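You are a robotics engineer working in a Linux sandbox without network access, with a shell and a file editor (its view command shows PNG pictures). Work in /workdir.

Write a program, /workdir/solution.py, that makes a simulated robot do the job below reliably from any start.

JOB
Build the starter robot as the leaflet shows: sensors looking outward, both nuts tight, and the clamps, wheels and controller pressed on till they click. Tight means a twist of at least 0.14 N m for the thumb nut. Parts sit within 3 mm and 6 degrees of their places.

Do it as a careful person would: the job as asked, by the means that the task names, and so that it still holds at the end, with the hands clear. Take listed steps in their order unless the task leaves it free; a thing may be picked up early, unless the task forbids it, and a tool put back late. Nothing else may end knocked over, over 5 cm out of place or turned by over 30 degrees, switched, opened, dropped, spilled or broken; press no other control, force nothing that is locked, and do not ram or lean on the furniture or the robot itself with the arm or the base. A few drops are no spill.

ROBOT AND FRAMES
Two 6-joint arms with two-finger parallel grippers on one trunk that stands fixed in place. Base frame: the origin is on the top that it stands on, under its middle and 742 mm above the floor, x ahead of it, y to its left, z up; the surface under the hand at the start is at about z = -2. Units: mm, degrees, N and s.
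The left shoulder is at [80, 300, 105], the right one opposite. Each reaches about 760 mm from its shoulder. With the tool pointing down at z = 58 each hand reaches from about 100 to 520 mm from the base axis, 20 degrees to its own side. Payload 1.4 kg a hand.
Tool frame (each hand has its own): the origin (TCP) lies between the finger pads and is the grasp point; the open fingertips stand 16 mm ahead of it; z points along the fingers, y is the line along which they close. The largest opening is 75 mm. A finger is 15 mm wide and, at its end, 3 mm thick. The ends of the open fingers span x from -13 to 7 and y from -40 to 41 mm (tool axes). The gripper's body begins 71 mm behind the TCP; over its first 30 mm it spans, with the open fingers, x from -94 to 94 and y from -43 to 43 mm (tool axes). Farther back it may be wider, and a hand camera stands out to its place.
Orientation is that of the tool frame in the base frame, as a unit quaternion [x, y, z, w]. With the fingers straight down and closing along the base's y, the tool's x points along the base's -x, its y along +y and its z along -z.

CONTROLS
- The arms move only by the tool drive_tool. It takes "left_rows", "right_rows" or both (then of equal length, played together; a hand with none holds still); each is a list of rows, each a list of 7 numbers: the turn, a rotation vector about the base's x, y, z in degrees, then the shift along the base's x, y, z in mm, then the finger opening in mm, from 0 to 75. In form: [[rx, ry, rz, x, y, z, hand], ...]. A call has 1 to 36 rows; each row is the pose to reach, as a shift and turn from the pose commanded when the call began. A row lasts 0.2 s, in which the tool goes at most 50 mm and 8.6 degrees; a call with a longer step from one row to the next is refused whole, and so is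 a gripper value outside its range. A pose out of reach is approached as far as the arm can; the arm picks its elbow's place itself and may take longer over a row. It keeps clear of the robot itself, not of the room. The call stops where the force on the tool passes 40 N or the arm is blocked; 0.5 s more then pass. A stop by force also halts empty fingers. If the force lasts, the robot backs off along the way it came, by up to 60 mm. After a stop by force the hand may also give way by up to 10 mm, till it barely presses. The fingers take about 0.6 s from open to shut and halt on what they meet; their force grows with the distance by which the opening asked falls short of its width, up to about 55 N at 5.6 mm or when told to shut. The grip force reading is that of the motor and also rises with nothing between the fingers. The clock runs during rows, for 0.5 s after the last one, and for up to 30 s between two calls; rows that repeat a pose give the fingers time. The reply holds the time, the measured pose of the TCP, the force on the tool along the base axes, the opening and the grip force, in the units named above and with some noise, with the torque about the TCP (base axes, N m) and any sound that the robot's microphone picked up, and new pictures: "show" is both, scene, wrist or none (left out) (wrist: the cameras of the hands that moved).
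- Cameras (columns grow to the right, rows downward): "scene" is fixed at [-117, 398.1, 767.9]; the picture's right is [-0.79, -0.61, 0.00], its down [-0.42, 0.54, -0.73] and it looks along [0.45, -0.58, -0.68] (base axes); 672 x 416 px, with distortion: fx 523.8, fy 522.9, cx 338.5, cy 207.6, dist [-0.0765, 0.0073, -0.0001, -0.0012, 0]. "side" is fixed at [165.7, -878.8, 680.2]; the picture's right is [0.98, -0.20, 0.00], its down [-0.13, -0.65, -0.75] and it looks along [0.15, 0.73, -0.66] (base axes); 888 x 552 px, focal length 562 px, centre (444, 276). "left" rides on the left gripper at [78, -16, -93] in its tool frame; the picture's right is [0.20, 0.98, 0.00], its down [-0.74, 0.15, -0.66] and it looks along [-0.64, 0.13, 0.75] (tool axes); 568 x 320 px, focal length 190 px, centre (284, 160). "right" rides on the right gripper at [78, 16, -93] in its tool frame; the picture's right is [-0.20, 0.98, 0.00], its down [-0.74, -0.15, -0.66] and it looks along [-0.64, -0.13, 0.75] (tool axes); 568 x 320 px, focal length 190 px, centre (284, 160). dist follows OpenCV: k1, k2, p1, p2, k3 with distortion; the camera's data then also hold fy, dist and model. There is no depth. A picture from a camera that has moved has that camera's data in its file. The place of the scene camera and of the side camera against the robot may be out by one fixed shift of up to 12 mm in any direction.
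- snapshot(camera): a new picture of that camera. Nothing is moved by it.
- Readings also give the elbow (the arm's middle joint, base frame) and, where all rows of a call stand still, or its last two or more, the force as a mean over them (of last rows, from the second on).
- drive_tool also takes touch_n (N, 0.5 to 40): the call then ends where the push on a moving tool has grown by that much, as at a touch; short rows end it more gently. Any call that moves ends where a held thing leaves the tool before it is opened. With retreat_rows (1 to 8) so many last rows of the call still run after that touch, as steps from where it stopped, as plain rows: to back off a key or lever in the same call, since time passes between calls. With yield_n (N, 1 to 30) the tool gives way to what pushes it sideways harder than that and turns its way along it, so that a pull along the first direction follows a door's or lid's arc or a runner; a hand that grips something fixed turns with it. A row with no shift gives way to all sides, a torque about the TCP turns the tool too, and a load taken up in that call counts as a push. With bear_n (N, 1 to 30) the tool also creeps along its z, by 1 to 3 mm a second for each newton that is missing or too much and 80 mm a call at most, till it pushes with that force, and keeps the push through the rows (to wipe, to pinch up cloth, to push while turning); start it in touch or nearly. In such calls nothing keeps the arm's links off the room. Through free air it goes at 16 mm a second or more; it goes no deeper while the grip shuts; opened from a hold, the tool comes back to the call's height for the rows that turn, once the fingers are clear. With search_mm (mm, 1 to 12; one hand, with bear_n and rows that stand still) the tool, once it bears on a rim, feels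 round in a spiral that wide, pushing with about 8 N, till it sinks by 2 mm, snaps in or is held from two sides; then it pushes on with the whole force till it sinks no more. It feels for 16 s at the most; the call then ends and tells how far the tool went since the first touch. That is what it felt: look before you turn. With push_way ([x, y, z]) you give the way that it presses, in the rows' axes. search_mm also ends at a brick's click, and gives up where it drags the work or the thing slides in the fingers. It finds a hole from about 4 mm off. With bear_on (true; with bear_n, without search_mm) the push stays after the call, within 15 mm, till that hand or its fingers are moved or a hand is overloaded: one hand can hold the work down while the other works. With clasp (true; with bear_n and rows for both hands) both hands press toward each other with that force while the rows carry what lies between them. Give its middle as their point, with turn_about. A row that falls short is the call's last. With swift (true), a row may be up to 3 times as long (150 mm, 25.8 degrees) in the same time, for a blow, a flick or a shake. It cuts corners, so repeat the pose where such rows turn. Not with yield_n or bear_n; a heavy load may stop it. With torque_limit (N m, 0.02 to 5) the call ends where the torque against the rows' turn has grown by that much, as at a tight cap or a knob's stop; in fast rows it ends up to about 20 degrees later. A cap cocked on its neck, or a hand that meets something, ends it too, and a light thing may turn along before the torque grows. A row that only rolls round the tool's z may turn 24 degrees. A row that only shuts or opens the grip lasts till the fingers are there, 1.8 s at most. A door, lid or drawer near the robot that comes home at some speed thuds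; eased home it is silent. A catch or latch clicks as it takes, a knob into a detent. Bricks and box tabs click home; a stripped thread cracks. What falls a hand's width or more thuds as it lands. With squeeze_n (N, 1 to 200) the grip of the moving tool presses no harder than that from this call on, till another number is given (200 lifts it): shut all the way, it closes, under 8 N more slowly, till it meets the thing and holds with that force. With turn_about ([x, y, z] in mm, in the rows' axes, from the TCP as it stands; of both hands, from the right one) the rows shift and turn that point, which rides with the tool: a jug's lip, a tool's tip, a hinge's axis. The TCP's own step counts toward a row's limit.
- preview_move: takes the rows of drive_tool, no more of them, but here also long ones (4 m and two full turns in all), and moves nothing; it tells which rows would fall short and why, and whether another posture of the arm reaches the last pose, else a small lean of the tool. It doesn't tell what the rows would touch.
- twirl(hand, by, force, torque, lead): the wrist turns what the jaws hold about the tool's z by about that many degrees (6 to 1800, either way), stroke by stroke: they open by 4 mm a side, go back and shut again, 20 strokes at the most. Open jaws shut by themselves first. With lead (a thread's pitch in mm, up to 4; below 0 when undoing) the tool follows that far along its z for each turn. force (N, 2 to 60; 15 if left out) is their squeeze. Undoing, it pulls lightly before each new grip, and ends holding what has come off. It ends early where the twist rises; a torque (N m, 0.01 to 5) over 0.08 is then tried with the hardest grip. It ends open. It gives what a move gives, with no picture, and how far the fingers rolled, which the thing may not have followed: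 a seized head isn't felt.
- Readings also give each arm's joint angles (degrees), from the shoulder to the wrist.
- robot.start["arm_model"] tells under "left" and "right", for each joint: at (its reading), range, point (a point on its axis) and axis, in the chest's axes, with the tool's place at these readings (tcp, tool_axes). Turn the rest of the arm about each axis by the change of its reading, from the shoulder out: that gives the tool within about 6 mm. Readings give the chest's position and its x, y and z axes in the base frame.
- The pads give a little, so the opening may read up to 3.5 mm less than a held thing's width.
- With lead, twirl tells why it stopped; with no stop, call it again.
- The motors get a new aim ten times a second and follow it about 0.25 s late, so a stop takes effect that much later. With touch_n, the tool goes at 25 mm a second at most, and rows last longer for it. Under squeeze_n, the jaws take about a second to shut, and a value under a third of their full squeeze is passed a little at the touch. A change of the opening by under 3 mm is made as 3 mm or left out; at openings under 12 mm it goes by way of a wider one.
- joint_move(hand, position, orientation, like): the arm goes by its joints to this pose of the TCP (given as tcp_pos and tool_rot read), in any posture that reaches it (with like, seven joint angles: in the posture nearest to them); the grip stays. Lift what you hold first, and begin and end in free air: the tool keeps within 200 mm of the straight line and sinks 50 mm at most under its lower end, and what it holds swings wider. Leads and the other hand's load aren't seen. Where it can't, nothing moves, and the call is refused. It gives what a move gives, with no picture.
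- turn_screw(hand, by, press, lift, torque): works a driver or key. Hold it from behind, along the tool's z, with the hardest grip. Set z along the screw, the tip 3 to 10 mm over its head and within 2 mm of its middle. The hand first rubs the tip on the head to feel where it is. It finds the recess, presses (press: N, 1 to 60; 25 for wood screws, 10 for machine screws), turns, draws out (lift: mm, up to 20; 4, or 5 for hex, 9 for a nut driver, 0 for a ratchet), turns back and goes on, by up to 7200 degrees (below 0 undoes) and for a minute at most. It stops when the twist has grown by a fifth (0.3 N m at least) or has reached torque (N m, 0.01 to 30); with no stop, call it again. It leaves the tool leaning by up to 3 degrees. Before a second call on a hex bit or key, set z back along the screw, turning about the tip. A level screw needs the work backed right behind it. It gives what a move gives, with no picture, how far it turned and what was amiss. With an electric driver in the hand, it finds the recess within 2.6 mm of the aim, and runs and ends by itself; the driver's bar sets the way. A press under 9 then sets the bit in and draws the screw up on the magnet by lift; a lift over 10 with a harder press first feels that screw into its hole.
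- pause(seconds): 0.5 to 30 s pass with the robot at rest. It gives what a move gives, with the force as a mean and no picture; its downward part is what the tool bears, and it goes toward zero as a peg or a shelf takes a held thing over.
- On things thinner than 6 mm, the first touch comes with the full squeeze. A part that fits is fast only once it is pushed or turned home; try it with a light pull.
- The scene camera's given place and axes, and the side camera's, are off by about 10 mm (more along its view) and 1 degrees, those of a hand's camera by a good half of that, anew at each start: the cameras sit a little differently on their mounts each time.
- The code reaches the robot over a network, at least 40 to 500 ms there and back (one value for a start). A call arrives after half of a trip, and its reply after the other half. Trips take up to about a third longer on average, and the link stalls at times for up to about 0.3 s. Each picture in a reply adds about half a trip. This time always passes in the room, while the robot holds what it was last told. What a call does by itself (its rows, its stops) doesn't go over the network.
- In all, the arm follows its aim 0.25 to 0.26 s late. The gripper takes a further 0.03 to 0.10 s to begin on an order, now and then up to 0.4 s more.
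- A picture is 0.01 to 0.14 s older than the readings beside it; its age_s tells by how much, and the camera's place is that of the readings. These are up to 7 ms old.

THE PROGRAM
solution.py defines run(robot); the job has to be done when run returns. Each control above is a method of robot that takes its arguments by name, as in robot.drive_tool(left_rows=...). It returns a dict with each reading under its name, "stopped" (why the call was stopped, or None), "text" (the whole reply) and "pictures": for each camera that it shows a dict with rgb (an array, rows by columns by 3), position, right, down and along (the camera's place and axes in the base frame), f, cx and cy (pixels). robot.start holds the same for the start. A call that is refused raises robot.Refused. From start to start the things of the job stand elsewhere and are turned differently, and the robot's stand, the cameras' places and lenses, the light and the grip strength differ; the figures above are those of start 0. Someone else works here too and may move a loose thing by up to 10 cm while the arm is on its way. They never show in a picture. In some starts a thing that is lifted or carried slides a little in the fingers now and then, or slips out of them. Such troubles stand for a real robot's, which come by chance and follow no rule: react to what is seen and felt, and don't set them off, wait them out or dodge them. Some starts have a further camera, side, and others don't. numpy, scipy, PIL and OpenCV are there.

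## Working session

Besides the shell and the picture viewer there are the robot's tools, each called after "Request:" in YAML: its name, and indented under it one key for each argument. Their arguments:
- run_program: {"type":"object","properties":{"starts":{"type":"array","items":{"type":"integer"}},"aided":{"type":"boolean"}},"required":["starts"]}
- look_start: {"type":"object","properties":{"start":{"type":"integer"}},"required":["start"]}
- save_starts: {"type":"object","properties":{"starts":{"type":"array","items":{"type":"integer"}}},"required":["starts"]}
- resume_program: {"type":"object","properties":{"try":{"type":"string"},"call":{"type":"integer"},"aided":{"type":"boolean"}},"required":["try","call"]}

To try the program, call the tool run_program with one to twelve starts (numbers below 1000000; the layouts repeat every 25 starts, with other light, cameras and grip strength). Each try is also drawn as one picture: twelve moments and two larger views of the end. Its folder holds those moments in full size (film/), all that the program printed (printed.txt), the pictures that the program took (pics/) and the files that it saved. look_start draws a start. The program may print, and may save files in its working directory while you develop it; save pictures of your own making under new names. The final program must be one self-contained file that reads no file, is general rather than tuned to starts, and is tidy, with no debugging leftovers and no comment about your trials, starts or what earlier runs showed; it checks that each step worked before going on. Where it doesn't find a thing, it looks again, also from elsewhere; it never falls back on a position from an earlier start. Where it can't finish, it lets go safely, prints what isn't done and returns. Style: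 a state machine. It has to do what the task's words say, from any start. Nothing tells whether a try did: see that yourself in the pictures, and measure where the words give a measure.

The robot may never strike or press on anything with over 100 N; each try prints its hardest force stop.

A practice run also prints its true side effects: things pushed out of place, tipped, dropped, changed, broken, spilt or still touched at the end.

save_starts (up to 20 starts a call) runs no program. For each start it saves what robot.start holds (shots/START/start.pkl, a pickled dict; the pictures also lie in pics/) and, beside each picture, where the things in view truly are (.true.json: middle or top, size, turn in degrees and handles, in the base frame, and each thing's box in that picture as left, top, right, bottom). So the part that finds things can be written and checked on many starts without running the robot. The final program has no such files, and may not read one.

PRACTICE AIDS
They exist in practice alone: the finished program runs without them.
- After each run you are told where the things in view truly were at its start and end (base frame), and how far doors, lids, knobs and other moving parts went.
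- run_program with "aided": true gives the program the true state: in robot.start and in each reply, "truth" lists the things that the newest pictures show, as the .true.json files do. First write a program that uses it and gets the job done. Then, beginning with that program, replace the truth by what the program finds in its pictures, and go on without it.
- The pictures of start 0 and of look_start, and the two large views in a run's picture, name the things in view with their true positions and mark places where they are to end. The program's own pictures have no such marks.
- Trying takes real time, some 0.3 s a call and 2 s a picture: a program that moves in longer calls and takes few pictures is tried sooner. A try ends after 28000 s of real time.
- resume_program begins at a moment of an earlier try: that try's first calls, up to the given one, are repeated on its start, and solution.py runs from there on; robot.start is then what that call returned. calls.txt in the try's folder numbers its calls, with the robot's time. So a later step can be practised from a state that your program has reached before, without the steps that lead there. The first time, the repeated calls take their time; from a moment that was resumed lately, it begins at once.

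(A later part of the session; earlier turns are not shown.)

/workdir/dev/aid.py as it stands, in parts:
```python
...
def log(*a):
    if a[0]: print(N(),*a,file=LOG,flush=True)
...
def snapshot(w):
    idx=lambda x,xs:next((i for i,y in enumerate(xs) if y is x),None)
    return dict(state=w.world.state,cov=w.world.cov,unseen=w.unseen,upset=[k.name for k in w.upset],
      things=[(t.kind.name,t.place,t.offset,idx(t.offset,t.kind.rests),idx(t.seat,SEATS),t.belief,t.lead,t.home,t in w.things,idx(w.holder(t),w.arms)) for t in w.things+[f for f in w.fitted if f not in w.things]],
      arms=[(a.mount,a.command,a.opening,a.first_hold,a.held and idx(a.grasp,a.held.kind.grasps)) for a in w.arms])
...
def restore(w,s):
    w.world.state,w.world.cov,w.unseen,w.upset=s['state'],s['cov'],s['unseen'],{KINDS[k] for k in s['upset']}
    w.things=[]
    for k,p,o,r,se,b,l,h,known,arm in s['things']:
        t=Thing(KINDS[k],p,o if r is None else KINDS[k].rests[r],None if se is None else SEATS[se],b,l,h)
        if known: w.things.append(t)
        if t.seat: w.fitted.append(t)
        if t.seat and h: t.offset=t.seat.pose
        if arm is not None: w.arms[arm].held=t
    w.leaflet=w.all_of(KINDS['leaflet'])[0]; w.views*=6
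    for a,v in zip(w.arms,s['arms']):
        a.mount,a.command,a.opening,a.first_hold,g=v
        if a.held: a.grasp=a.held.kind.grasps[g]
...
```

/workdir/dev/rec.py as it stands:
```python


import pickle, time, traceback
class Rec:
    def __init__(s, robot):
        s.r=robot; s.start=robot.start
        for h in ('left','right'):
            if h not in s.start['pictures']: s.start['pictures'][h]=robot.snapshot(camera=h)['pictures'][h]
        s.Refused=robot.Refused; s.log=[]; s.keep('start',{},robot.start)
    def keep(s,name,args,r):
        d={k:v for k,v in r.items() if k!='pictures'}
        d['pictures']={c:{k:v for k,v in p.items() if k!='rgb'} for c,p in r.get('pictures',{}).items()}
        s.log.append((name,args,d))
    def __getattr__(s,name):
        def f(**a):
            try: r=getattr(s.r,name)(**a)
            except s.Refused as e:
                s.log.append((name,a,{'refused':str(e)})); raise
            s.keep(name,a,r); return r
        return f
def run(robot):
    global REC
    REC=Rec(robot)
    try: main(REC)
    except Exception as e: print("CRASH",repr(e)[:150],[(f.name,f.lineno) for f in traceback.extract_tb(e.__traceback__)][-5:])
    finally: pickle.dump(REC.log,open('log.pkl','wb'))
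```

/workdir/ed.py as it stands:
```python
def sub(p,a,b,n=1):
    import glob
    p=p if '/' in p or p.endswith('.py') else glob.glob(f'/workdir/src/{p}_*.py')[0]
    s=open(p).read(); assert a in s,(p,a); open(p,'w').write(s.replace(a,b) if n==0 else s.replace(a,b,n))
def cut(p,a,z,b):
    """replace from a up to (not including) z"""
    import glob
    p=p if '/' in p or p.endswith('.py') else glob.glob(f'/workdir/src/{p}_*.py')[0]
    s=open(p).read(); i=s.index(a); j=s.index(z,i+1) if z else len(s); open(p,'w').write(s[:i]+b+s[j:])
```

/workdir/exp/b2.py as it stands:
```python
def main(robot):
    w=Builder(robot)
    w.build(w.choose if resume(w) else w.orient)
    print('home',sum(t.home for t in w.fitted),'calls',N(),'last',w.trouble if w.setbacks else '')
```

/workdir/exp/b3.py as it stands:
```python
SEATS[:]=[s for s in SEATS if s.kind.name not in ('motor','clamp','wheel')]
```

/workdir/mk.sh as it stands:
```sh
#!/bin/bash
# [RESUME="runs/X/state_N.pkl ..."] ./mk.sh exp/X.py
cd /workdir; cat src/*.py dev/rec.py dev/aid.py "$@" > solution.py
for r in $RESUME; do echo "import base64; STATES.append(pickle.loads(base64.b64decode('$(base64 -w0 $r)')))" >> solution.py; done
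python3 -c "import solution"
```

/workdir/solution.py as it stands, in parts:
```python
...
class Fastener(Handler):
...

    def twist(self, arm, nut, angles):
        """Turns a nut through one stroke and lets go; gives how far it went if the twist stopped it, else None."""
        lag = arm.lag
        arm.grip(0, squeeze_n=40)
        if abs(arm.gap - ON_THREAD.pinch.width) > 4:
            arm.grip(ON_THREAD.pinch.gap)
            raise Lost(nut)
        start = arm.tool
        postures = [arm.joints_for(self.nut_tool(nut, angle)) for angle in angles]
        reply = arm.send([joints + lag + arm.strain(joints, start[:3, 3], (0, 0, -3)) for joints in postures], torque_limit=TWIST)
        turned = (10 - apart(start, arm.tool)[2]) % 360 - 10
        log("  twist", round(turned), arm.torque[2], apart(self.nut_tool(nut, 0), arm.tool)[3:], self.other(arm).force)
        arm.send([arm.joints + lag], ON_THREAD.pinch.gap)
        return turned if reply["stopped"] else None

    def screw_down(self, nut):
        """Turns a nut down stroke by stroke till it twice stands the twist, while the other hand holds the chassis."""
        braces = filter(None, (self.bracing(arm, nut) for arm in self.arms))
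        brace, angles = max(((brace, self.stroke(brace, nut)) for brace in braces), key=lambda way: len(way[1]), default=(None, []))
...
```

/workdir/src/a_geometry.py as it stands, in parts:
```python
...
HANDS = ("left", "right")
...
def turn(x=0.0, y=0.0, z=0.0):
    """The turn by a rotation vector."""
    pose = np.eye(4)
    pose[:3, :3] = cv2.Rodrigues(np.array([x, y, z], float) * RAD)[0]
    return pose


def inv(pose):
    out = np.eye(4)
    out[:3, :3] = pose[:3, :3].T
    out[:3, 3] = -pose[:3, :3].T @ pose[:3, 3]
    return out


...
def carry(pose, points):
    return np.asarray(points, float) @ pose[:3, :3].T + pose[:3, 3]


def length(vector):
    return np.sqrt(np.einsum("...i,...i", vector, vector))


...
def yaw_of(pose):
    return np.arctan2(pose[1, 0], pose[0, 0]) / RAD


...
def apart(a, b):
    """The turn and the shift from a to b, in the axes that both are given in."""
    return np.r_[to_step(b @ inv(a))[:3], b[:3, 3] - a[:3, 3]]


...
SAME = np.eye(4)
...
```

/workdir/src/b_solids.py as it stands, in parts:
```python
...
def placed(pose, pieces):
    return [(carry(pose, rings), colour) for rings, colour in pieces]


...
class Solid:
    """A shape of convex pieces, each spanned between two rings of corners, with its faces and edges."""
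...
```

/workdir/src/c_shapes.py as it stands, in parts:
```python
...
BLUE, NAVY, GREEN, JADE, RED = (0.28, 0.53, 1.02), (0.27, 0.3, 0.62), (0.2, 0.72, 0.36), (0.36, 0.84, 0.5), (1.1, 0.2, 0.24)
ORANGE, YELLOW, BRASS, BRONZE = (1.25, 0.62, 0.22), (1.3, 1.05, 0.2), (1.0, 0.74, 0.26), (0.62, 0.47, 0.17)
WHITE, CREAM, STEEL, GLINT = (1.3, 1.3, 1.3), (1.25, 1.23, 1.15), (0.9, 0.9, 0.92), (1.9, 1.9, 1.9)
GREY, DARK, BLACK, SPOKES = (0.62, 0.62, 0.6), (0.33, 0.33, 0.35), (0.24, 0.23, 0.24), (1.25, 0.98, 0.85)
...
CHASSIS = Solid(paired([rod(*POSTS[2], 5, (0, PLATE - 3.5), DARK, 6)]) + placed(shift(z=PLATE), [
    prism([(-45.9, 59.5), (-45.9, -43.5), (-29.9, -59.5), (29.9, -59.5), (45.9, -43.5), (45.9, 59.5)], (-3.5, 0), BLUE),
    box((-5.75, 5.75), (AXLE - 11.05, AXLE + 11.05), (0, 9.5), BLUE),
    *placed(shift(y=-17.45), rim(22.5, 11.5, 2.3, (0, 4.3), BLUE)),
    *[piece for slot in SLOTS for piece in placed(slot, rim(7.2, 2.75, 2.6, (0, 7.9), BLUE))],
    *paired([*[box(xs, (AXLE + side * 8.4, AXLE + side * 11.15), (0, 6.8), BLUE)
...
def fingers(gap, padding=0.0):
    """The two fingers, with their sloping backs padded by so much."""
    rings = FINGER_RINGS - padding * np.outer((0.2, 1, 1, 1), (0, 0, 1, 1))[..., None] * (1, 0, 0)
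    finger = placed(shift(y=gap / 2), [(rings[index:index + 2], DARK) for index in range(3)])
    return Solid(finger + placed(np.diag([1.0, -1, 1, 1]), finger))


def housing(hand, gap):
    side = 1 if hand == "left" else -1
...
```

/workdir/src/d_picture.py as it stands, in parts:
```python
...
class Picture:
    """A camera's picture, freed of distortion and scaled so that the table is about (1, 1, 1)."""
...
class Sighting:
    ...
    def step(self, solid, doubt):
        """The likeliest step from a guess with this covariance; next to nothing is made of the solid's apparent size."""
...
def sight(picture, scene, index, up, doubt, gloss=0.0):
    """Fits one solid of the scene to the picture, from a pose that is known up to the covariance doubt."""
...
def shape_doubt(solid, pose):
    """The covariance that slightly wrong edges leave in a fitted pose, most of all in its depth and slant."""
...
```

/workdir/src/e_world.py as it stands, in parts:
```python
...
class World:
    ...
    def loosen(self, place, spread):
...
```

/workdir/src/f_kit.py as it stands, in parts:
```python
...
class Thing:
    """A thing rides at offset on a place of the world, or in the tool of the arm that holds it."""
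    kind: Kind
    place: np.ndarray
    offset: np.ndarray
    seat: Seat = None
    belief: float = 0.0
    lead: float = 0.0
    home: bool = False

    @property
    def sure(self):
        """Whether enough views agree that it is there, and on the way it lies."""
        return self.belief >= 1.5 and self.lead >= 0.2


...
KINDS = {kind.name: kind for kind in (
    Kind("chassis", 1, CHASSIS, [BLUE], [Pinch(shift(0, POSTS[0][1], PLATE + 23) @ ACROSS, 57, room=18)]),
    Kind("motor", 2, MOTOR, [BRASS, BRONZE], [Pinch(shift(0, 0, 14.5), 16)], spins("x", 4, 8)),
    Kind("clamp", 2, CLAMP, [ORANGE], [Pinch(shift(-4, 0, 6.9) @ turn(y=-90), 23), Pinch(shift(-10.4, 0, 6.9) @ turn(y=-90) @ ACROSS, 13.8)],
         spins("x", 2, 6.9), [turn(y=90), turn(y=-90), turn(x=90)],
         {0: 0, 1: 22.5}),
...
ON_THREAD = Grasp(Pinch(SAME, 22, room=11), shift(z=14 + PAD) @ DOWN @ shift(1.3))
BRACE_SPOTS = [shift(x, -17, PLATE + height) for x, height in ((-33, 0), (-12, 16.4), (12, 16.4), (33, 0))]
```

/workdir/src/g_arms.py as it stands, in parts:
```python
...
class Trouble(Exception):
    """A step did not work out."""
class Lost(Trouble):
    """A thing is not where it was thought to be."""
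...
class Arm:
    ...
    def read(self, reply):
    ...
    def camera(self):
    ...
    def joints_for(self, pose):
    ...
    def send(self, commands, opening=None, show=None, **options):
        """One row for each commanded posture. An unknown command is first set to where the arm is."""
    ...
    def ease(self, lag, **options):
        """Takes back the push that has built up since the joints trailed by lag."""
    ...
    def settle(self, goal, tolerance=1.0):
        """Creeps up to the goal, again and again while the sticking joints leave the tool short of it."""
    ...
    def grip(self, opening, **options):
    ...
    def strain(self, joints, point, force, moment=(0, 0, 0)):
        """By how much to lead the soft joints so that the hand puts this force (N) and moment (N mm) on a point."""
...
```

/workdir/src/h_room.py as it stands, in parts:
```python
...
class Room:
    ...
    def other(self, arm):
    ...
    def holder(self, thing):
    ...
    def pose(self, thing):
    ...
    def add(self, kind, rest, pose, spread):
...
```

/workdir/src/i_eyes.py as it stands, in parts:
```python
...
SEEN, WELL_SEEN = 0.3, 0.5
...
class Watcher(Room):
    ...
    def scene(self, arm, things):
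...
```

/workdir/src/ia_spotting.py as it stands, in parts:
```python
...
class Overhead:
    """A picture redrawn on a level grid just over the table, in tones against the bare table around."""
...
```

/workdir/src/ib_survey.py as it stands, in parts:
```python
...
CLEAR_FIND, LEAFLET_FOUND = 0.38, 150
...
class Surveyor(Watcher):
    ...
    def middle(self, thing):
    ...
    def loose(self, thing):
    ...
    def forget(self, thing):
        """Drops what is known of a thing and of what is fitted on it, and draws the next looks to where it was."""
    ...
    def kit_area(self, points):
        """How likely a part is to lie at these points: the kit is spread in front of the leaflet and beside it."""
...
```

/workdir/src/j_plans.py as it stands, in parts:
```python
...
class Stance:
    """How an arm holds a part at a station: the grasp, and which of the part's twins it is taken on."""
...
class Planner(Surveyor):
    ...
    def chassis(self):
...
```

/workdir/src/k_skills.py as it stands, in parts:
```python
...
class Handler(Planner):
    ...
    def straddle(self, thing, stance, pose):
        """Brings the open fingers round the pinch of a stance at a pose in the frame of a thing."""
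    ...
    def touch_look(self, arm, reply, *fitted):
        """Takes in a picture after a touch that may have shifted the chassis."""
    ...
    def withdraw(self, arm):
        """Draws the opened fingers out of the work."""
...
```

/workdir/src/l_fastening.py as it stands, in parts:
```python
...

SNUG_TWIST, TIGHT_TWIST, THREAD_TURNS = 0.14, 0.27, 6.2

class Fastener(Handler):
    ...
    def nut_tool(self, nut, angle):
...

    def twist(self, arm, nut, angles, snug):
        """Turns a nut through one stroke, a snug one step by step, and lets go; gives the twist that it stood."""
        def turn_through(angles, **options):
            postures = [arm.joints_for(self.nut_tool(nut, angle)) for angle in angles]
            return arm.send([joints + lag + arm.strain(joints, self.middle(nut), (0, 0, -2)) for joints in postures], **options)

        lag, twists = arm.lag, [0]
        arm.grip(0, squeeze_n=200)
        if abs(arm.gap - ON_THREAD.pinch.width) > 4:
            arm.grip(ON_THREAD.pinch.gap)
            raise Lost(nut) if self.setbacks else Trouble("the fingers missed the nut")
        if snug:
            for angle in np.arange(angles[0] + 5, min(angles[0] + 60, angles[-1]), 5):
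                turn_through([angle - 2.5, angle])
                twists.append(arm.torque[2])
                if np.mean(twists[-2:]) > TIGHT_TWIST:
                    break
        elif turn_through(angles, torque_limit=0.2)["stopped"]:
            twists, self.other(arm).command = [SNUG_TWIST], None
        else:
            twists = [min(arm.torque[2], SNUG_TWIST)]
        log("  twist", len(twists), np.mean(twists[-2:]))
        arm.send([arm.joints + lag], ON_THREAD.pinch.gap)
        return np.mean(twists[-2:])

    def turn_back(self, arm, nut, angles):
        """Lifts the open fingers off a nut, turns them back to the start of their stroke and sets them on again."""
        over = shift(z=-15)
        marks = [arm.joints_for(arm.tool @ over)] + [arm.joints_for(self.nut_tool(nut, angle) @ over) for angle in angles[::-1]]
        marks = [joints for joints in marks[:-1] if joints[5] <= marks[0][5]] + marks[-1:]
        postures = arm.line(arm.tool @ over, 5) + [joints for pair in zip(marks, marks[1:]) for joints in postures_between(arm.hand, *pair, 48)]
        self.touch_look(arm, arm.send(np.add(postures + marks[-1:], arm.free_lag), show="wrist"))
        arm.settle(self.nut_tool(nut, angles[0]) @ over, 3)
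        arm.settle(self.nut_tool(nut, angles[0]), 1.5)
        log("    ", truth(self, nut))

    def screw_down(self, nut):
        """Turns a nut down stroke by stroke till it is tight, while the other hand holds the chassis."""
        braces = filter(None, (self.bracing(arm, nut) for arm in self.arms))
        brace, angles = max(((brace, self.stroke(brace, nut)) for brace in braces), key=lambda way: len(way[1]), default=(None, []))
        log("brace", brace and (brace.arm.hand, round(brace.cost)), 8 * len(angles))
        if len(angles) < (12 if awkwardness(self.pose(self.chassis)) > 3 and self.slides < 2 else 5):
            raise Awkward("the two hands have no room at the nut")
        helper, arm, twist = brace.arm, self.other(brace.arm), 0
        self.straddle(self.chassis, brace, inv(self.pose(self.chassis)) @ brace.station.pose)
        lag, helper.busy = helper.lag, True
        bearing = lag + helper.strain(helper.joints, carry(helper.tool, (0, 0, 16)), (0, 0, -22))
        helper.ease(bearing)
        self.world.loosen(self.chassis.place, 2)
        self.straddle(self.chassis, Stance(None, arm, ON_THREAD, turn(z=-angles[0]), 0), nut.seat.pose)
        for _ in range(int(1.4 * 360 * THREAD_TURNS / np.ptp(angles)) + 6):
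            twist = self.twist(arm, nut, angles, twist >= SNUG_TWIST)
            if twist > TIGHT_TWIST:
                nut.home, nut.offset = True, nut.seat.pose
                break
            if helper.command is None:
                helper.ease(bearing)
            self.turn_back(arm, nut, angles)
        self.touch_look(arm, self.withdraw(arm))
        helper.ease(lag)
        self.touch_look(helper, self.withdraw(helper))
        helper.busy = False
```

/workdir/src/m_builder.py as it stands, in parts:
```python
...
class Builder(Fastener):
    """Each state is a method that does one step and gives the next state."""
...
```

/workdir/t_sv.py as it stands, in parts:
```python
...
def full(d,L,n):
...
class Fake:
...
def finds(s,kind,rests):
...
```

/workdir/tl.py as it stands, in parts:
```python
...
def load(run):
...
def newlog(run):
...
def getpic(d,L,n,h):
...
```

View /tmp/m.png

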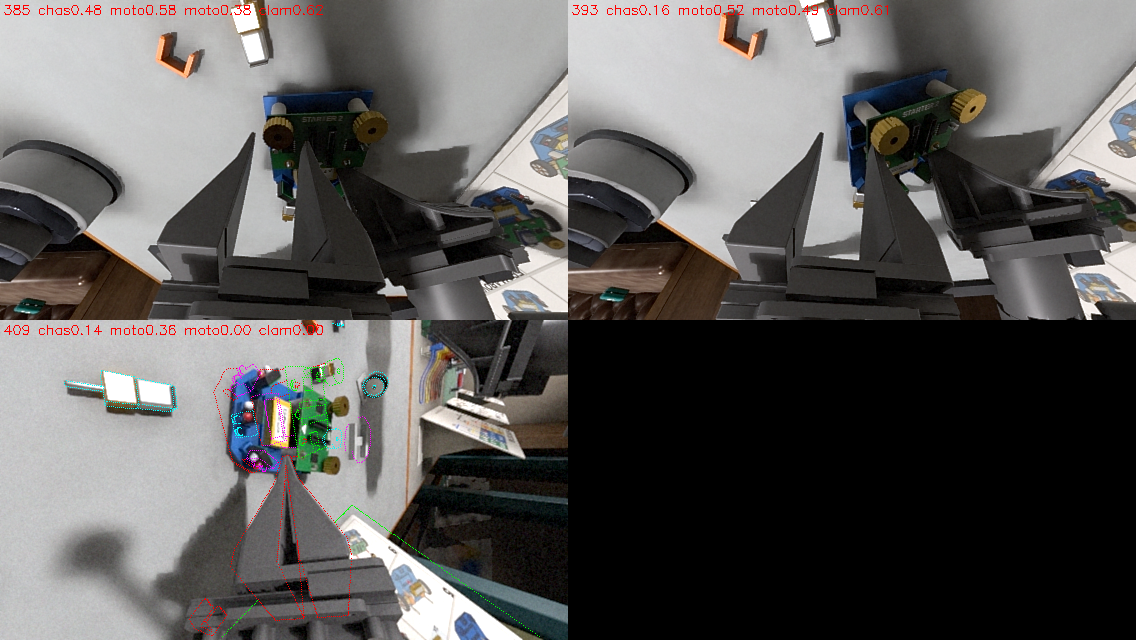

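```bash
cd /workdir && cat src/ia_spotting.py; sed -n '101,203p' src/ib_survey.py
```

```text
# ------------------------------------------------------------------ spotting parts in a picture

GRID, FARTHEST = 1.5, 340.0


@dataclass(eq=False)
class Find:
    """A part that a picture seems to show: how it rests, its pose in the camera, and how well it fits."""
    kind: Kind
    rest: np.ndarray
    pose: np.ndarray
    fit: float
    support: float = 0.0
    hue: float = 0.0
    shown: float = 0.0
    lead: float = 0.0

    @property
    def score(self):
        return self.support + 0.5 * self.hue + 0.3 * self.fit - 0.08 * (self.rest is not SAME)

    @property
    def middle(self):
        return carry(self.pose, self.kind.solid.middle)


class Overhead:
    """A picture redrawn on a level grid just over the table, in tones against the bare table around."""

    def __init__(self, picture, camera, table, scene, area):
        self.picture, self.camera, self.table, self.scene = picture, camera, table, scene
        steps = np.arange(-FARTHEST - 60, FARTHEST + 60, GRID)
        self.points = np.dstack(np.meshgrid(steps + camera[0, 3], steps + camera[1, 3], table + 10, indexing="ij"))
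        seen = carry(inv(camera), self.points)
        pixels = picture.project(seen)
        self.rays = seen / np.maximum(seen[..., 2:], 1)
        free = picture.holds(pixels) & (length(seen) < FARTHEST + 60) & area(self.points)
        free[free] = render(scene, self.rays[free], camera[2, :3])[0] < 0
        self.free = ndimage.binary_erosion(free, iterations=2)
        tone = tones(np.maximum(picture.sample(pixels), 0))
        bare = (self.free & (length(tone[..., 1:] - 0.04) < 0.16) & (tone[..., 0] > -1.2)).astype(np.float32)[..., None]
        around = cv2.blur(tone * bare, (71, 71)) / (cv2.blur(bare, (71, 71))[..., None] + 1e-4)
        filled = np.clip(np.where(bare, tone, around) * 100 + 160, 0, 255).astype(np.uint8)
        self.tone = tone - (cv2.medianBlur(filled, 31).astype(np.float32) - 159.5) / 100
        light = self.tone[..., 0]
        detail = cv2.GaussianBlur((light - cv2.GaussianBlur(light, None, 2)) ** 2, None, 1.5)
        hue = length(self.tone[..., 1:])
        self.oddness = (light / np.where(light > 0, 0.12, 0.3)) ** 2 + (hue / 0.09) ** 2 + np.minimum(detail / 0.035 ** 2, 4)
        self.layers = np.dstack([self.tone, np.minimum(self.oddness, 8), self.free]).reshape(-1, 5).T.astype(np.float32, order="C")

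    def gain(self, cells, expected):
        """Up to 1, how much better than the bare table an expected tone explains these cells; light and gloss may alter it."""
        light, red, yellow, oddness, free = self.layers.take(cells[0] * len(self.free) + cells[1], axis=1, mode="clip")
        misfit = (((light - expected[..., 0]) / 0.42) ** 2 +
                  ((red - expected[..., 1]) ** 2 + (yellow - expected[..., 2]) ** 2) / (0.09 + 0.3 * length(expected[..., 1:])) ** 2)
        return np.clip((oddness - 2 - misfit) / 4, -0.5, 1) * free

    def shows(self, point):
        """From 0 to 1, how plainly a part at this point of the camera's frame would be seen."""
        eye, way = self.camera[:3, 3], self.camera[:3, :3] @ point
        x, y = ((eye + way * (self.points[0, 0, 2] - eye[2]) / way[2] - self.points[0, 0])[:2] / GRID).astype(int).clip(8, len(self.free) - 8)
        return self.free[x - 8:x + 8, y - 8:y + 8].all() * np.clip((FARTHEST - length(point)) / 120, 0, 1)

    def clutter(self, points):
        """For each point, the shares of the table round it that don't look bare, and that are shown at all."""
        near = self.free & (length(self.points - self.camera[:3, 3]) < FARTHEST)
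        shares = cv2.blur(np.dstack([near & (self.oddness > 4), near]).astype(np.float32), (17, 17))
        return shares[tuple(((points - self.points[0, 0])[:, :2] / GRID).astype(int).clip(0, len(near) - 1).T)].T

    def seeds(self, kind):
        """The cells round which most has the colours of this kind."""
        odd, likeness = np.nonzero(self.free & (self.oddness > 2)), np.zeros(self.free.shape, np.float32)
        likeness[odd] = np.max([self.gain(odd, tones(np.array(colour))) for colour in kind.colours], 0).clip(0)
        size = kind.solid.radius / GRID
        likeness = cv2.GaussianBlur(likeness, None, size / 3.5)
        peaks = np.argwhere((likeness == cv2.dilate(likeness, np.ones((int(size) + 4,) * 2))) & (likeness > 0.14))
        return sorted(peaks, key=lambda cell: -likeness[tuple(cell)])[:kind.count + 4]

    def template(self, kind, pose, seed, stride, reach):
        """The cells near a seed that a part at this pose in the camera covers, and its tones there."""
        patch = np.clip(seed[:, None] + stride * np.mgrid[-reach:reach + 1, -reach:reach + 1].reshape(2, -1), 0, len(self.free) - 1)
        owner, _, colour = render([(kind.solid, pose)], self.rays[tuple(patch)], self.camera[2, :3])
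        return patch[:, owner == 0], tones(colour[owner == 0]).astype(np.float32)

    def on_table(self, kind, rest, yaw, ray):
        """The pose in the camera of a part that rests on the table with its middle on this ray."""
        level, eye, way = turn(z=yaw) @ rest, self.camera[:3, 3], self.camera[:3, :3] @ ray
        middle = carry(level, kind.solid.middle)
        return inv(self.camera) @ shift(*(eye + way * (self.table + middle[2] - eye[2]) / way[2] - middle)) @ level

    def match(self, kind, rest, yaw, seed):
        """The best place near a seed for a part that rests and is turned like this."""
        stride = max(round(kind.solid.radius / 16), 1)
        cells, expected = self.template(kind, self.on_table(kind, rest, yaw, self.rays[tuple(seed)]), seed, stride, 18)
        moves = np.clip(seed[:, None] + stride * np.mgrid[-5:6, -5:6].reshape(2, -1), 0, len(self.free) - 1) - seed[:, None]
        gains = self.gain(cells[:, None] + moves[..., None], expected).sum(1)
        ray = self.rays[tuple(seed + moves[:, gains.argmax()])]
        return Find(kind, rest, self.on_table(kind, rest, yaw, ray), gains.max() / (len(expected) + 10))

    def refine(self, find, seed):
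        """Fits the edges of a find, and measures how far its hues agree and how much of it is shown."""
        solid = find.kind.solid
        about = restep(shift(*-carry(self.camera, find.middle)) @ self.camera @ find.pose)
        spread = np.array([1.5, 1.5, 7, solid.radius / 9, solid.radius / 9, 3])
        seen = sight(self.picture, [(solid, find.pose), *self.scene], 0, self.camera[2, :3], about * spread ** 2 @ about.T)
        find.pose, find.support = seen.pose, min(seen.support, 1.35 * seen.weakest) * seen.count / (seen.count + 4)
        cells, expected = self.template(find.kind, find.pose, seed, 1, int(1.5 * solid.radius))
        free = self.free[tuple(cells)]
        one, other = (tone[free, 1:] * np.minimum(1.5 * np.exp(tone[free, :1]), 1) for tone in (expected, self.tone[tuple(cells)]))
        find.hue = 1 - 2 * ((one - other) ** 2).sum() / ((one ** 2).sum() + (other ** 2).sum() + 0.02 * len(one) + 1e-6)
        find.shown = free.sum() / (len(free) + 1)
        return find

    def finds(self, kind, rests):
        """The best find at each seed, with its lead over other ways in which the part might lie there."""
        for seed in self.seeds(kind):
            peaks = []
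            for rest in rests:
                ring = [self.match(kind, rest, yaw, seed) for yaw in np.arange(0, kind.period(rest), 15)]
                top = np.argmax([find.fit for find in ring])
                tops = [find for index, find in enumerate(ring) if find.fit >= max(ring[index - 1].fit, ring[index + 1 - len(ring)].fit)]
                if ring[top].fit > 0.12:
                    peaks += {*sorted(tops, key=lambda find: -find.fit)[:3], ring[top - len(ring) // 2]}
            peaks.sort(key=lambda find: -find.fit)
            if max((self.refine(find, seed).support for find in peaks[:2 * len(rests)]), default=0) > 0.15:
                peaks = peaks[:2 * len(rests)] + [self.refine(find, seed) for find in peaks[2 * len(rests):]]
                best, *others = sorted(peaks, key=lambda find: -find.score)
                rivals = [find.score for find in others if kind.turned(inv(best.pose) @ find.pose) > 25]
                best.lead = min(best.score - max(rivals, default=0), 0.3)
                yield best


    def spot(self, arm, picture):
        """The clear finds of a picture, no two at one place; doubtful ones draw the next looks."""
        chassis = KINDS["chassis"]
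        built = [thing for thing in self.things if thing.seat or self.holder(thing) or thing is self.leaflet]
        built += self.all_of(chassis) * any(thing.seat for thing in built)
        robot = [(FIXTURES, inv(arm.camera)), (HAND.solid, inv(arm.camera) @ self.other(arm).tool)]
        view = Overhead(picture, arm.camera, self.world.table, self.scene(arm, built) + robot, lambda points: self.kit_area(points) > 0)
        kinds = [kind for kind in KINDS.values() if kind.colours and sum(thing.kind is kind for thing in built) < kind.count]
        if self.fitted and chassis in kinds:
            pieces = CHASSIS.pieces + [piece for thing in self.fitted for piece in placed(thing.offset, thing.kind.solid.pieces)]
            finds = [replace(find, kind=chassis) for find in view.finds(replace(chassis, solid=Solid(pieces)), [SAME])]
        else:
            finds = [find for kind in kinds for find in view.finds(kind, kind.rests if kind in self.upset else [SAME])]
        clear = []
        for find in sorted(finds, key=lambda find: -find.score - find.support - min(find.kind.solid.radius, 30) / 100):
            if any(length(unit(find.middle) * length(other.middle) - other.middle) <
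                   0.75 * max(find.kind.solid.radius, min(other.kind.solid.radius, 45)) for other in clear):
                continue
            if find.support > CLEAR_FIND and find.shown > 0.7 and find.hue > 0:
                clear.append(find)
            elif find.support > 0.3 and find.hue > 0.3 and len(self.all_of(find.kind)) < find.kind.count:
                self.unseen *= 1 + 3 * around(carry(arm.camera, find.middle), 20)
        return clear, view

    def surprise(self, arm, find, thing):
        """The slopes, weight and size of the turn and shift from where a thing is expected to a find."""
        middle, found = self.middle(thing), arm.camera @ find.pose
        slopes = self.world.slopes(arm.hand, arm.joints, thing.place, shift(*middle))[2:]
        sight_line, period = np.r_[0, unit(carry(arm.camera, find.middle) - arm.camera[:3, 3])], thing.kind.period(find.rest)
        yaw = (yaw_of(found @ inv(self.pose(thing))) + period / 2) % period - period / 2
        alike = find.rest is thing.offset and abs(yaw) < 30
        weight = np.diag([alike * (period > 45) / 7 ** 2, *[1 / 2.5 ** 2] * 3]) - np.outer(sight_line, sight_line) / 2.51 ** 2
        return slopes, weight, np.r_[yaw, carry(arm.camera, find.middle) - middle], alike

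    def oddness(self, arm, find, thing):
        slopes, weight, miss, _ = self.surprise(arm, find, thing)
        return miss @ np.linalg.solve(np.eye(4) + weight @ slopes @ self.world.cov @ slopes.T, weight @ miss)

    def credit(self, arm, find, thing):
        """Learns from a find that shows this thing."""
        slopes, weight, miss, alike = self.surprise(arm, find, thing)
        self.world.learn(slopes, weight, weight @ miss)
        worth = np.clip((find.support - 0.3) / 0.15, 0, 1.5) * min(250 / length(find.middle), 1) ** 2
        thing.belief, thing.lead = min(thing.belief + worth, 2.3), min(thing.lead + (1 if alike else -1) * find.lead * worth, 0.3)
        if thing.lead < 0:
            thing.offset, thing.lead = find.rest, -thing.lead
            self.world.put(thing.place, arm.camera @ find.pose @ inv(find.rest), (3, 3, 7))

    def scan(self, arm, reply):
        """Takes in the parts that the picture of a reply shows, and doubts those that it should show and doesn't."""
        picture = Picture(reply["pictures"][arm.hand])
        self.views.append((arm, arm.joints, picture))
        self.unseen *= 1 - 0.8 * self.sharpness(arm, arm.tool)
        finds, view = self.spot(arm, picture)
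        self.odd, self.shown = view.clutter(CELLS) + (self.odd, self.shown)
        missed = [thing for thing in self.things if self.loose(thing)]
        while finds:
            pairs = [(self.oddness(arm, find, thing), find, thing) for find in finds for thing in missed if thing.kind is find.kind]
            oddness, find, thing = min(pairs + [(20, finds[0], None)], key=lambda pair: pair[0])
            finds.remove(find)
            missed = [other for other in missed if other is not thing]
            self.credit(arm, find, thing or self.add(find.kind, find.rest, arm.camera @ find.pose, (200, 200, 40)))
        for thing in missed:
            thing.belief -= 0.7 * view.shows(carry(inv(arm.camera), self.middle(thing)))
        self.weed(missed)

    def weed(self, missed):
        """Forgets things that are disbelieved, one too many of their kind, or a piece of a larger one."""
        for kind in KINDS.values():
            ranked = sorted(self.all_of(kind), key=lambda thing: -thing.belief - 9 * (not self.loose(thing)) + 0.1 * (thing in missed))
            larger = [other for other in self.things if other.kind.solid.radius > kind.solid.radius + 5 and other.belief > 1]
            for index, thing in enumerate(ranked):
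                within = any(other.kind.solid.distance(carry(inv(self.pose(other)), [self.middle(thing)]), 9) < 3 and
                             (other not in missed or thing in missed) for other in larger)
                if self.loose(thing) and (thing.belief < 0 or within or (index >= kind.count and ranked[kind.count - 1].sure)):
                    self.things.remove(thing)

    def lacking(self, kinds):
        return [kind for kind in kinds if sum(thing.sure for thing in self.all_of(kind)) < kind.count]

    def at_hand(self, kind):
        """Whether a loose part of this kind is known for sure."""
        return any(thing.sure and self.loose(thing) for thing in self.all_of(kind))

    def survey(self, kinds, looks):
        """Looks from one place after another till a part of this one kind, or all parts of these kinds, are known for sure."""
        used = []
        for count in range(looks):
            if not self.lacking(kinds) or (len(kinds) == 1 and self.at_hand(*kinds)):
                break
            if count in (0, 5, 10):
                if count:
                    self.refine_leaflet()
                viewpoints = self.viewpoints(50 if len(self.views) < 9 else 10)
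            interest = self.unseen * self.kit_area(CELLS) * np.maximum(40 * self.unexplained() - 5, 1)
            interest *= any(len(self.all_of(kind)) < kind.count for kind in kinds)
            interest += sum(4 * around(self.middle(thing), 15) for thing in self.things if thing.kind in kinds and not thing.sure)
            arm, tool, _ = max(viewpoints, key=lambda view: view[2] @ interest * all(length(apart(view[1], old)) > 30 for old in used))
            used.append(tool)
            with contextlib.suppress(Trouble):
                self.scan(arm, self.travel(arm, arm.joints_for(tool), None if arm.held else NARROW, show="wrist"))
```

```bash
cd /workdir && sed -n '/^class Sighting/,$p' src/d_picture.py; sed -n '/^class Solid/,/def /p' src/b_solids.py | head -5; grep -n "def " src/b_solids.py
```

```text
class Sighting:
    """A solid's pose in a camera, the share of its edges that was seen, and normal equations for a step from the guess."""
    pose: np.ndarray
    support: float = 0.0
    weakest: float = 0.0
    count: int = 0
    weight: np.ndarray = None
    pull: np.ndarray = None

    def step(self, solid, doubt):
        """The likeliest step from a guess with this covariance; next to nothing is made of the solid's apparent size."""
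        return doubt @ np.linalg.solve(np.eye(6) + self.weight @ (doubt + 8 * shape_doubt(solid, self.pose)), self.pull)


def sight(picture, scene, index, up, doubt, gloss=0.0):
    """Fits one solid of the scene to the picture, from a pose that is known up to the covariance doubt."""
    scene = list(scene)
    solid, guess = scene[index]
    pose, firmness = guess, np.linalg.inv(doubt + np.eye(6) * 1e-4)
    middle = carry(pose, solid.middle)
    slide = picture.f / middle[2] * np.c_[np.eye(2), -middle[:2] / middle[2]] @ pose[:3, :3] @ restep(shift(*solid.middle))[3:]
    scatter = slide @ doubt @ slide.T + np.eye(2) * 0.1
    stages = [(5, (1.8, 1.4, 1.1)), (3, (0.9, 0.7, 0.6, 0.6))]
    if np.trace(scatter) > 2:
        reach = int(min(3 * np.sqrt(np.trace(scatter)) + 2, 30))
        match = Match(picture, scene, index, up, reach, gloss)
        if match.count < 8:
            return Sighting(pose)
        moves = np.mgrid[-reach:reach + 1:1.3, -reach:reach + 1:1.3].reshape(2, -1).T
        blur = np.clip(np.sqrt(np.trace(doubt[:3, :3])) * RAD * solid.radius * picture.f / middle[2], 1.2, 3)
        oddness = (moves @ np.linalg.inv(scatter) * moves).sum(1)
        move = moves[(match.votes(moves @ match.across.T, blur) / (1 + oddness / 30)).argmax()]
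        pose = pose @ to_pose(doubt @ slide.T @ np.linalg.solve(scatter, move))
        stages = [(9, (3.5, 3, 2.5))] * int(blur > 1.5) + stages
    for reach, blurs in stages:
        scene[index] = solid, pose
        match = Match(picture, scene, index, up, reach, gloss)
        if match.count < 8:
            return Sighting(pose)
        for blur in blurs:
            weight, pull = match.pull(pose, blur)
            pose = pose @ to_pose(np.linalg.solve(weight + firmness, pull + firmness @ to_step(inv(pose) @ guess)))
    weight, pull = match.pull(pose, 0.6)
    soften = np.linalg.inv(np.eye(6) + weight @ shape_doubt(solid, pose))
    return Sighting(pose, *match.support(pose), match.count, soften @ weight, soften @ (pull + weight @ to_step(inv(guess) @ pose)))


def shape_doubt(solid, pose):
    """The covariance that slightly wrong edges leave in a fitted pose, most of all in its depth and slant."""
    ray, share = solid.middle - inv(pose)[:3, 3], 0.6 / np.median(solid.high - solid.low)
    along, about, doubt = np.outer(unit(ray), unit(ray)), restep(shift(*-solid.middle)), np.zeros((6, 6))
    doubt[:3, :3] = (share ** 2 * (np.eye(3) - along) + (0.2 / solid.radius) ** 2 * along) / RAD ** 2
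    doubt[3:, 3:] = 0.1 ** 2 * np.eye(3) + share ** 2 * np.outer(ray, ray)
    return about @ doubt @ about.T


class Solid:
    """A shape of convex pieces, each spanned between two rings of corners, with its faces and edges."""

    def __init__(self, pieces):
4:def box(xs, ys, zs, colour):
8:def prism(outline, zs, colour):
12:def cone(x, y, radii, zs, colour, sides=16):
18:def rod(x, y, radius, zs, colour, sides=16):
22:def ball(x, y, z, radius, colour):
27:def rim(half_x, half_y, wall, zs, colour):
34:def placed(pose, pieces):
38:def paired(pieces):
46:    def __init__(self, pieces):
73:    def cast(self, pose, rays):
97:    def outline(self, pose, step):
109:    def on_edges(self, edges, shares):
112:    def skeleton(self, step):
118:    def distance(self, points, limit):
```

```bash
cd /workdir && cat > t_asm.py <<'E'
from t_sv import *
import t_sv
exec(open('exp/b3.py').read())
d,L=newlog('038_start11'); t_sv.REC=Rec(Fake(full(d,L,0))); w=Builder(t_sv.REC); restore(w,pickle.load(open(d+'/state_407.pkl','rb')))
A=Solid(CHASSIS.pieces+[p for t in w.fitted for p in placed(t.offset,t.kind.solid.pieces)])
if 1:
  for n in (235,237,239,248,309,385,409):
    h,gap,mount,sc=L[n][2]['notes']['look']; a=w.arms[HANDS.index(h)]; a.read(L[n][2]); pic=Picture(getpic(d,L,n,h)); hand=[(fingers(gap),inv(mount)),(housing(h,gap),inv(mount))]
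    P=[p for k,p,_ in sc if k=='chassis'][0]; D=np.diag([.01,.01,4,4,4,.1]); t0=time.time()
    s1=sight(pic,[(CHASSIS,P)]+[(KINDS[k].solid,p) for k,p,_ in sc if k!='chassis']+hand,0,a.camera[2,:3],D+shape_doubt(CHASSIS,P),.6); t1=time.time()
    s2=sight(pic,[(A,P)]+hand,0,a.camera[2,:3],D+shape_doubt(A,P),.6)
    print(n,'%.2f %d %.2f | %.2f %d %.2f'%(s1.support,s1.count,t1-t0,s2.support,s2.count,time.time()-t1),s2.step(A,D)-s1.step(CHASSIS,D))
w.forget(w.chassis); k=replace(KINDS['chassis'],solid=A)
for n in range(409,425):
    for a in w.arms: a.read(L[n][2])
    for h in L[n][2]['pictures']:
        a=w.arms[HANDS.index(h)]; pic=Picture(getpic(d,L,n,h))
        v=Overhead(pic,a.camera,w.world.table,w.scene(a,[w.leaflet]),lambda p:w.kit_area(p)>0)
        print(n,round(length(a.camera[:3,3]-(307,67,0))),[(carry(a.camera,f.middle)[:2].round().tolist(),round(yaw_of(a.camera@f.pose)),'%.2f %.2f %.2f %.2f'%(f.fit,f.support,f.hue,f.shown)) for f in v.finds(k,[SAME])])
print(CLEAR_FIND)
E
python3 t_asm.py
```

```text
235 0.43 502 0.08 | 0.38 1782 0.14 [ 0.  -0.  -0.   0.1  0.  -0. ]
237 0.46 433 0.07 | 0.44 1621 0.11 [ 0.  -0.  -0.2  0.1 -0.2 -0. ]
239 0.46 438 0.07 | 0.44 1680 0.12 [ 0.  -0.  -0.  -0.  -0.2 -0. ]
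248 0.44 229 0.06 | 0.35 998 0.09 [ 0.   0.   0.   0.3 -0.4  0. ]
309 0.46 221 0.06 | 0.36 998 0.08 [ 0.  -0.  -0.3 -0.1  0.  -0. ]
385 0.41 233 0.06 | 0.36 1040 0.09 [ 0.  -0.  -0.4 -0.2 -0.1  0. ]
409 0.12 245 0.06 | 0.10 1429 0.10 [0.  0.  0.6 0.2 0.3 0. ]
409 223 []Traceback (most recent call last):
  File "/workdir/t_asm.py", line 19, in <module>
    print(n,round(length(a.camera[:3,3]-(307,67,0))),[(carry(a.camera,f.middle)[:2].round().tolist(),round(yaw_of(a.camera@f.pose)),'%.2f %.2f %.2f %.2f'%(f.fit,f.support,f.hue,f.shown)) for f in v.finds(k,[SAME])])
                                                                                                                                                                                                    ~~~~~~~^^^^^^^^^^
  File "/workdir/t_sv.py", line 14, in finds
    m=carry(s.camera,f.middle); e=min([length(m[:2]-p[:2]) for k,p in KNOWN if k==kind.name],default=999)
                                                                      ^^^^^
NameError: name 'KNOWN' is not defined. Did you mean: 'DOWN'?
```

```bash
cd /workdir && sed -i 's/^if 1:/Overhead.finds=t_sv._f\nif 0:/' t_asm.py && python3 t_asm.py
```

```text
409 223 []
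411 226 [([310.0, 59.0], -20, '0.12 0.36 0.67 0.90')]
412 209 [([310.0, 58.0], -18, '0.41 0.48 0.76 0.97')]
414 222 [([309.0, 59.0], -18, '0.19 0.34 0.29 0.98')]
415 206 []
416 213 []
417 411 []
418 352 []
419 328 []
420 515 []
421 518 []
422 537 []
423 421 []
424 282 []
0.38
```

```bash
cd /workdir && python3 - <<'E'
from ed import *
sub('src/ib_survey.py','''            finds = [replace(find, kind=chassis) for find in view.finds(replace(chassis, solid=Solid(pieces)), [SAME])]
''','''            colours = [BLUE, *{thing.kind.colours[0] for thing in self.fitted} - {BLACK, CREAM}]
            finds = [replace(find, kind=chassis, support=find.support * (1 + len(self.fitted) / 60))
                     for find in view.finds(replace(chassis, solid=Solid(pieces), colours=colours), [SAME])]
            kinds = [chassis]
''')
sub('src/ib_survey.py','return clear, view\n','return clear, view, kinds\n')
sub('src/ib_survey.py','"""The clear finds of a picture, no two at one place; doubtful','"""The clear finds of a picture, no two at one place, and the kinds looked for; doubtful')
sub('src/ib_survey.py','finds, view = self.spot','finds, view, kinds = self.spot')
sub('src/ib_survey.py','if self.loose(thing)]\n        while','if self.loose(thing) and thing.kind in kinds]\n        while')
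sub('t_asm.py',"k=replace(KINDS['chassis'],solid=A)","k=replace(KINDS['chassis'],solid=A,colours=[BLUE,JADE,YELLOW,BRASS])")
sub('t_asm.py',"range(409,425)","[409,411,412,414,415,416,424]")
E
python3 t_asm.py; sed -n 34,36p src/ib_survey.py
```

```text
409 223 [([311.0, 57.0], -19, '0.27 0.42 0.49 0.97')]
411 226 [([310.0, 59.0], -18, '0.40 0.47 0.70 0.90')]
412 209 [([310.0, 58.0], -18, '0.48 0.48 0.76 0.97')]
414 222 [([309.0, 59.0], -18, '0.16 0.33 0.29 0.98')]
415 206 []
416 213 [([311.0, 59.0], -18, '0.14 0.50 0.45 0.95')]
424 282 [([311.0, 59.0], -18, '0.19 0.48 0.70 0.67')]
0.38
    def loose(self, thing):
        return bool(thing.kind.colours) and not thing.seat and not self.holder(thing)
```

```bash
cd /workdir && python3 - <<'E'
from ed import *
sub('l','SNUG_TWIST, TIGHT_TWIST, THREAD_TURNS = 0.14, 0.27, 6.2','SNUG_TWIST, TIGHT_TWIST, THREAD = 0.11, 0.26, 6.05 * 360')
sub('f','    home: bool = False\n','    home: bool = False\n    screwed: float = 0.0\n')
sub('f','((-33, 0), (-12, 16.4), (12, 16.4), (33, 0))','((-33, 0), (-11, 16.4), (11, 16.4), (33, 0))')
cut('l','    def twist(','    def turn_back','''    def twist(self, arm, nut, angles):
        """Turns a nut through one stroke, in ever smaller steps as it comes down and grows tight, and lets go."""
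        lag, angle, twists = arm.lag, angles[0], [0]
        arm.grip(0, squeeze_n=200)
        if abs(arm.gap - ON_THREAD.pinch.width) > 4:
            arm.grip(ON_THREAD.pinch.gap)
            raise Lost(nut) if self.setbacks else Trouble("the fingers missed the nut")
        while angle < angles[-1] and not nut.home:
            step = min(3 if nut.twist > SNUG_TWIST else max(THREAD - 150 - nut.screwed, 16), angles[-1] - angle)
            postures = [arm.joints_for(self.nut_tool(nut, mark)) for mark in np.linspace(angle, angle + step, int(step / 8.1) + 2)]
            arm.send([joints + lag + arm.strain(joints, self.middle(nut), (0, 0, -2)) for joints in postures])
            angle, nut.screwed, nut.twist = angle + step, nut.screwed + step, max(arm.torque[2], nut.twist - 0.02)
            twists.append(arm.torque[2])
            nut.home = np.mean(twists[-2:]) > TIGHT_TWIST
        log("  twist", len(twists) - 1, np.mean(twists[-2:]))
        arm.send([arm.joints + lag], ON_THREAD.pinch.gap)

''')
sub('f','    screwed: float = 0.0\n','    screwed: float = 0.0\n    twist: float = 0.0\n')
sub('l','''        self.touch_look(arm, arm.send(np.add(postures + marks[-1:], arm.free_lag), show="wrist"))
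        arm.settle(self.nut_tool(nut, angles[0]) @ over, 3)
        arm.settle(self.nut_tool(nut, angles[0]), 1.5)
''','''        if self.touch_look(arm, arm.send(np.add(postures + marks[-1:], arm.free_lag), show="wrist"))[self.chassis] < 0.8 * SEEN:
            raise Trouble("the chassis gave way")
        arm.settle(self.nut_tool(nut, angles[0]) @ over, 4)
        arm.settle(self.nut_tool(nut, angles[0]), 2)
''')
cut('l','        helper, arm, twist = brace','        self.touch_look(arm, self.withdraw(arm))','''        helper, arm = brace.arm, self.other(brace.arm)
        self.straddle(self.chassis, brace, inv(self.pose(self.chassis)) @ brace.station.pose)
        lag, helper.busy = helper.lag, True
        helper.ease(lag + helper.strain(helper.joints, carry(helper.tool, (0, 0, 16)), (0, 0, -21)))
        self.world.loosen(self.chassis.place, 2)
        self.straddle(self.chassis, Stance(None, arm, ON_THREAD, turn(z=-angles[0]), 0), nut.seat.pose)
        braced, most = helper.tool, max(nut.screwed, THREAD) + 360
        self.twist(arm, nut, angles)
        while not nut.home and nut.screwed < most and length(apart(braced, helper.tool)[3:]) < 12:
            self.turn_back(arm, nut, angles)
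            self.twist(arm, nut, angles)
''')
sub('dev/aid.py',"idx(w.holder(t),w.arms)) for","idx(w.holder(t),w.arms),t.screwed) for")
sub('dev/aid.py',"h,known,arm in s","h,known,arm,*more in s")
sub('dev/aid.py',"SEATS[se],b,l,h)","SEATS[se],b,l,h,*more)")
E
./mk.sh exp/b2.py
```

```text
(no output)
```

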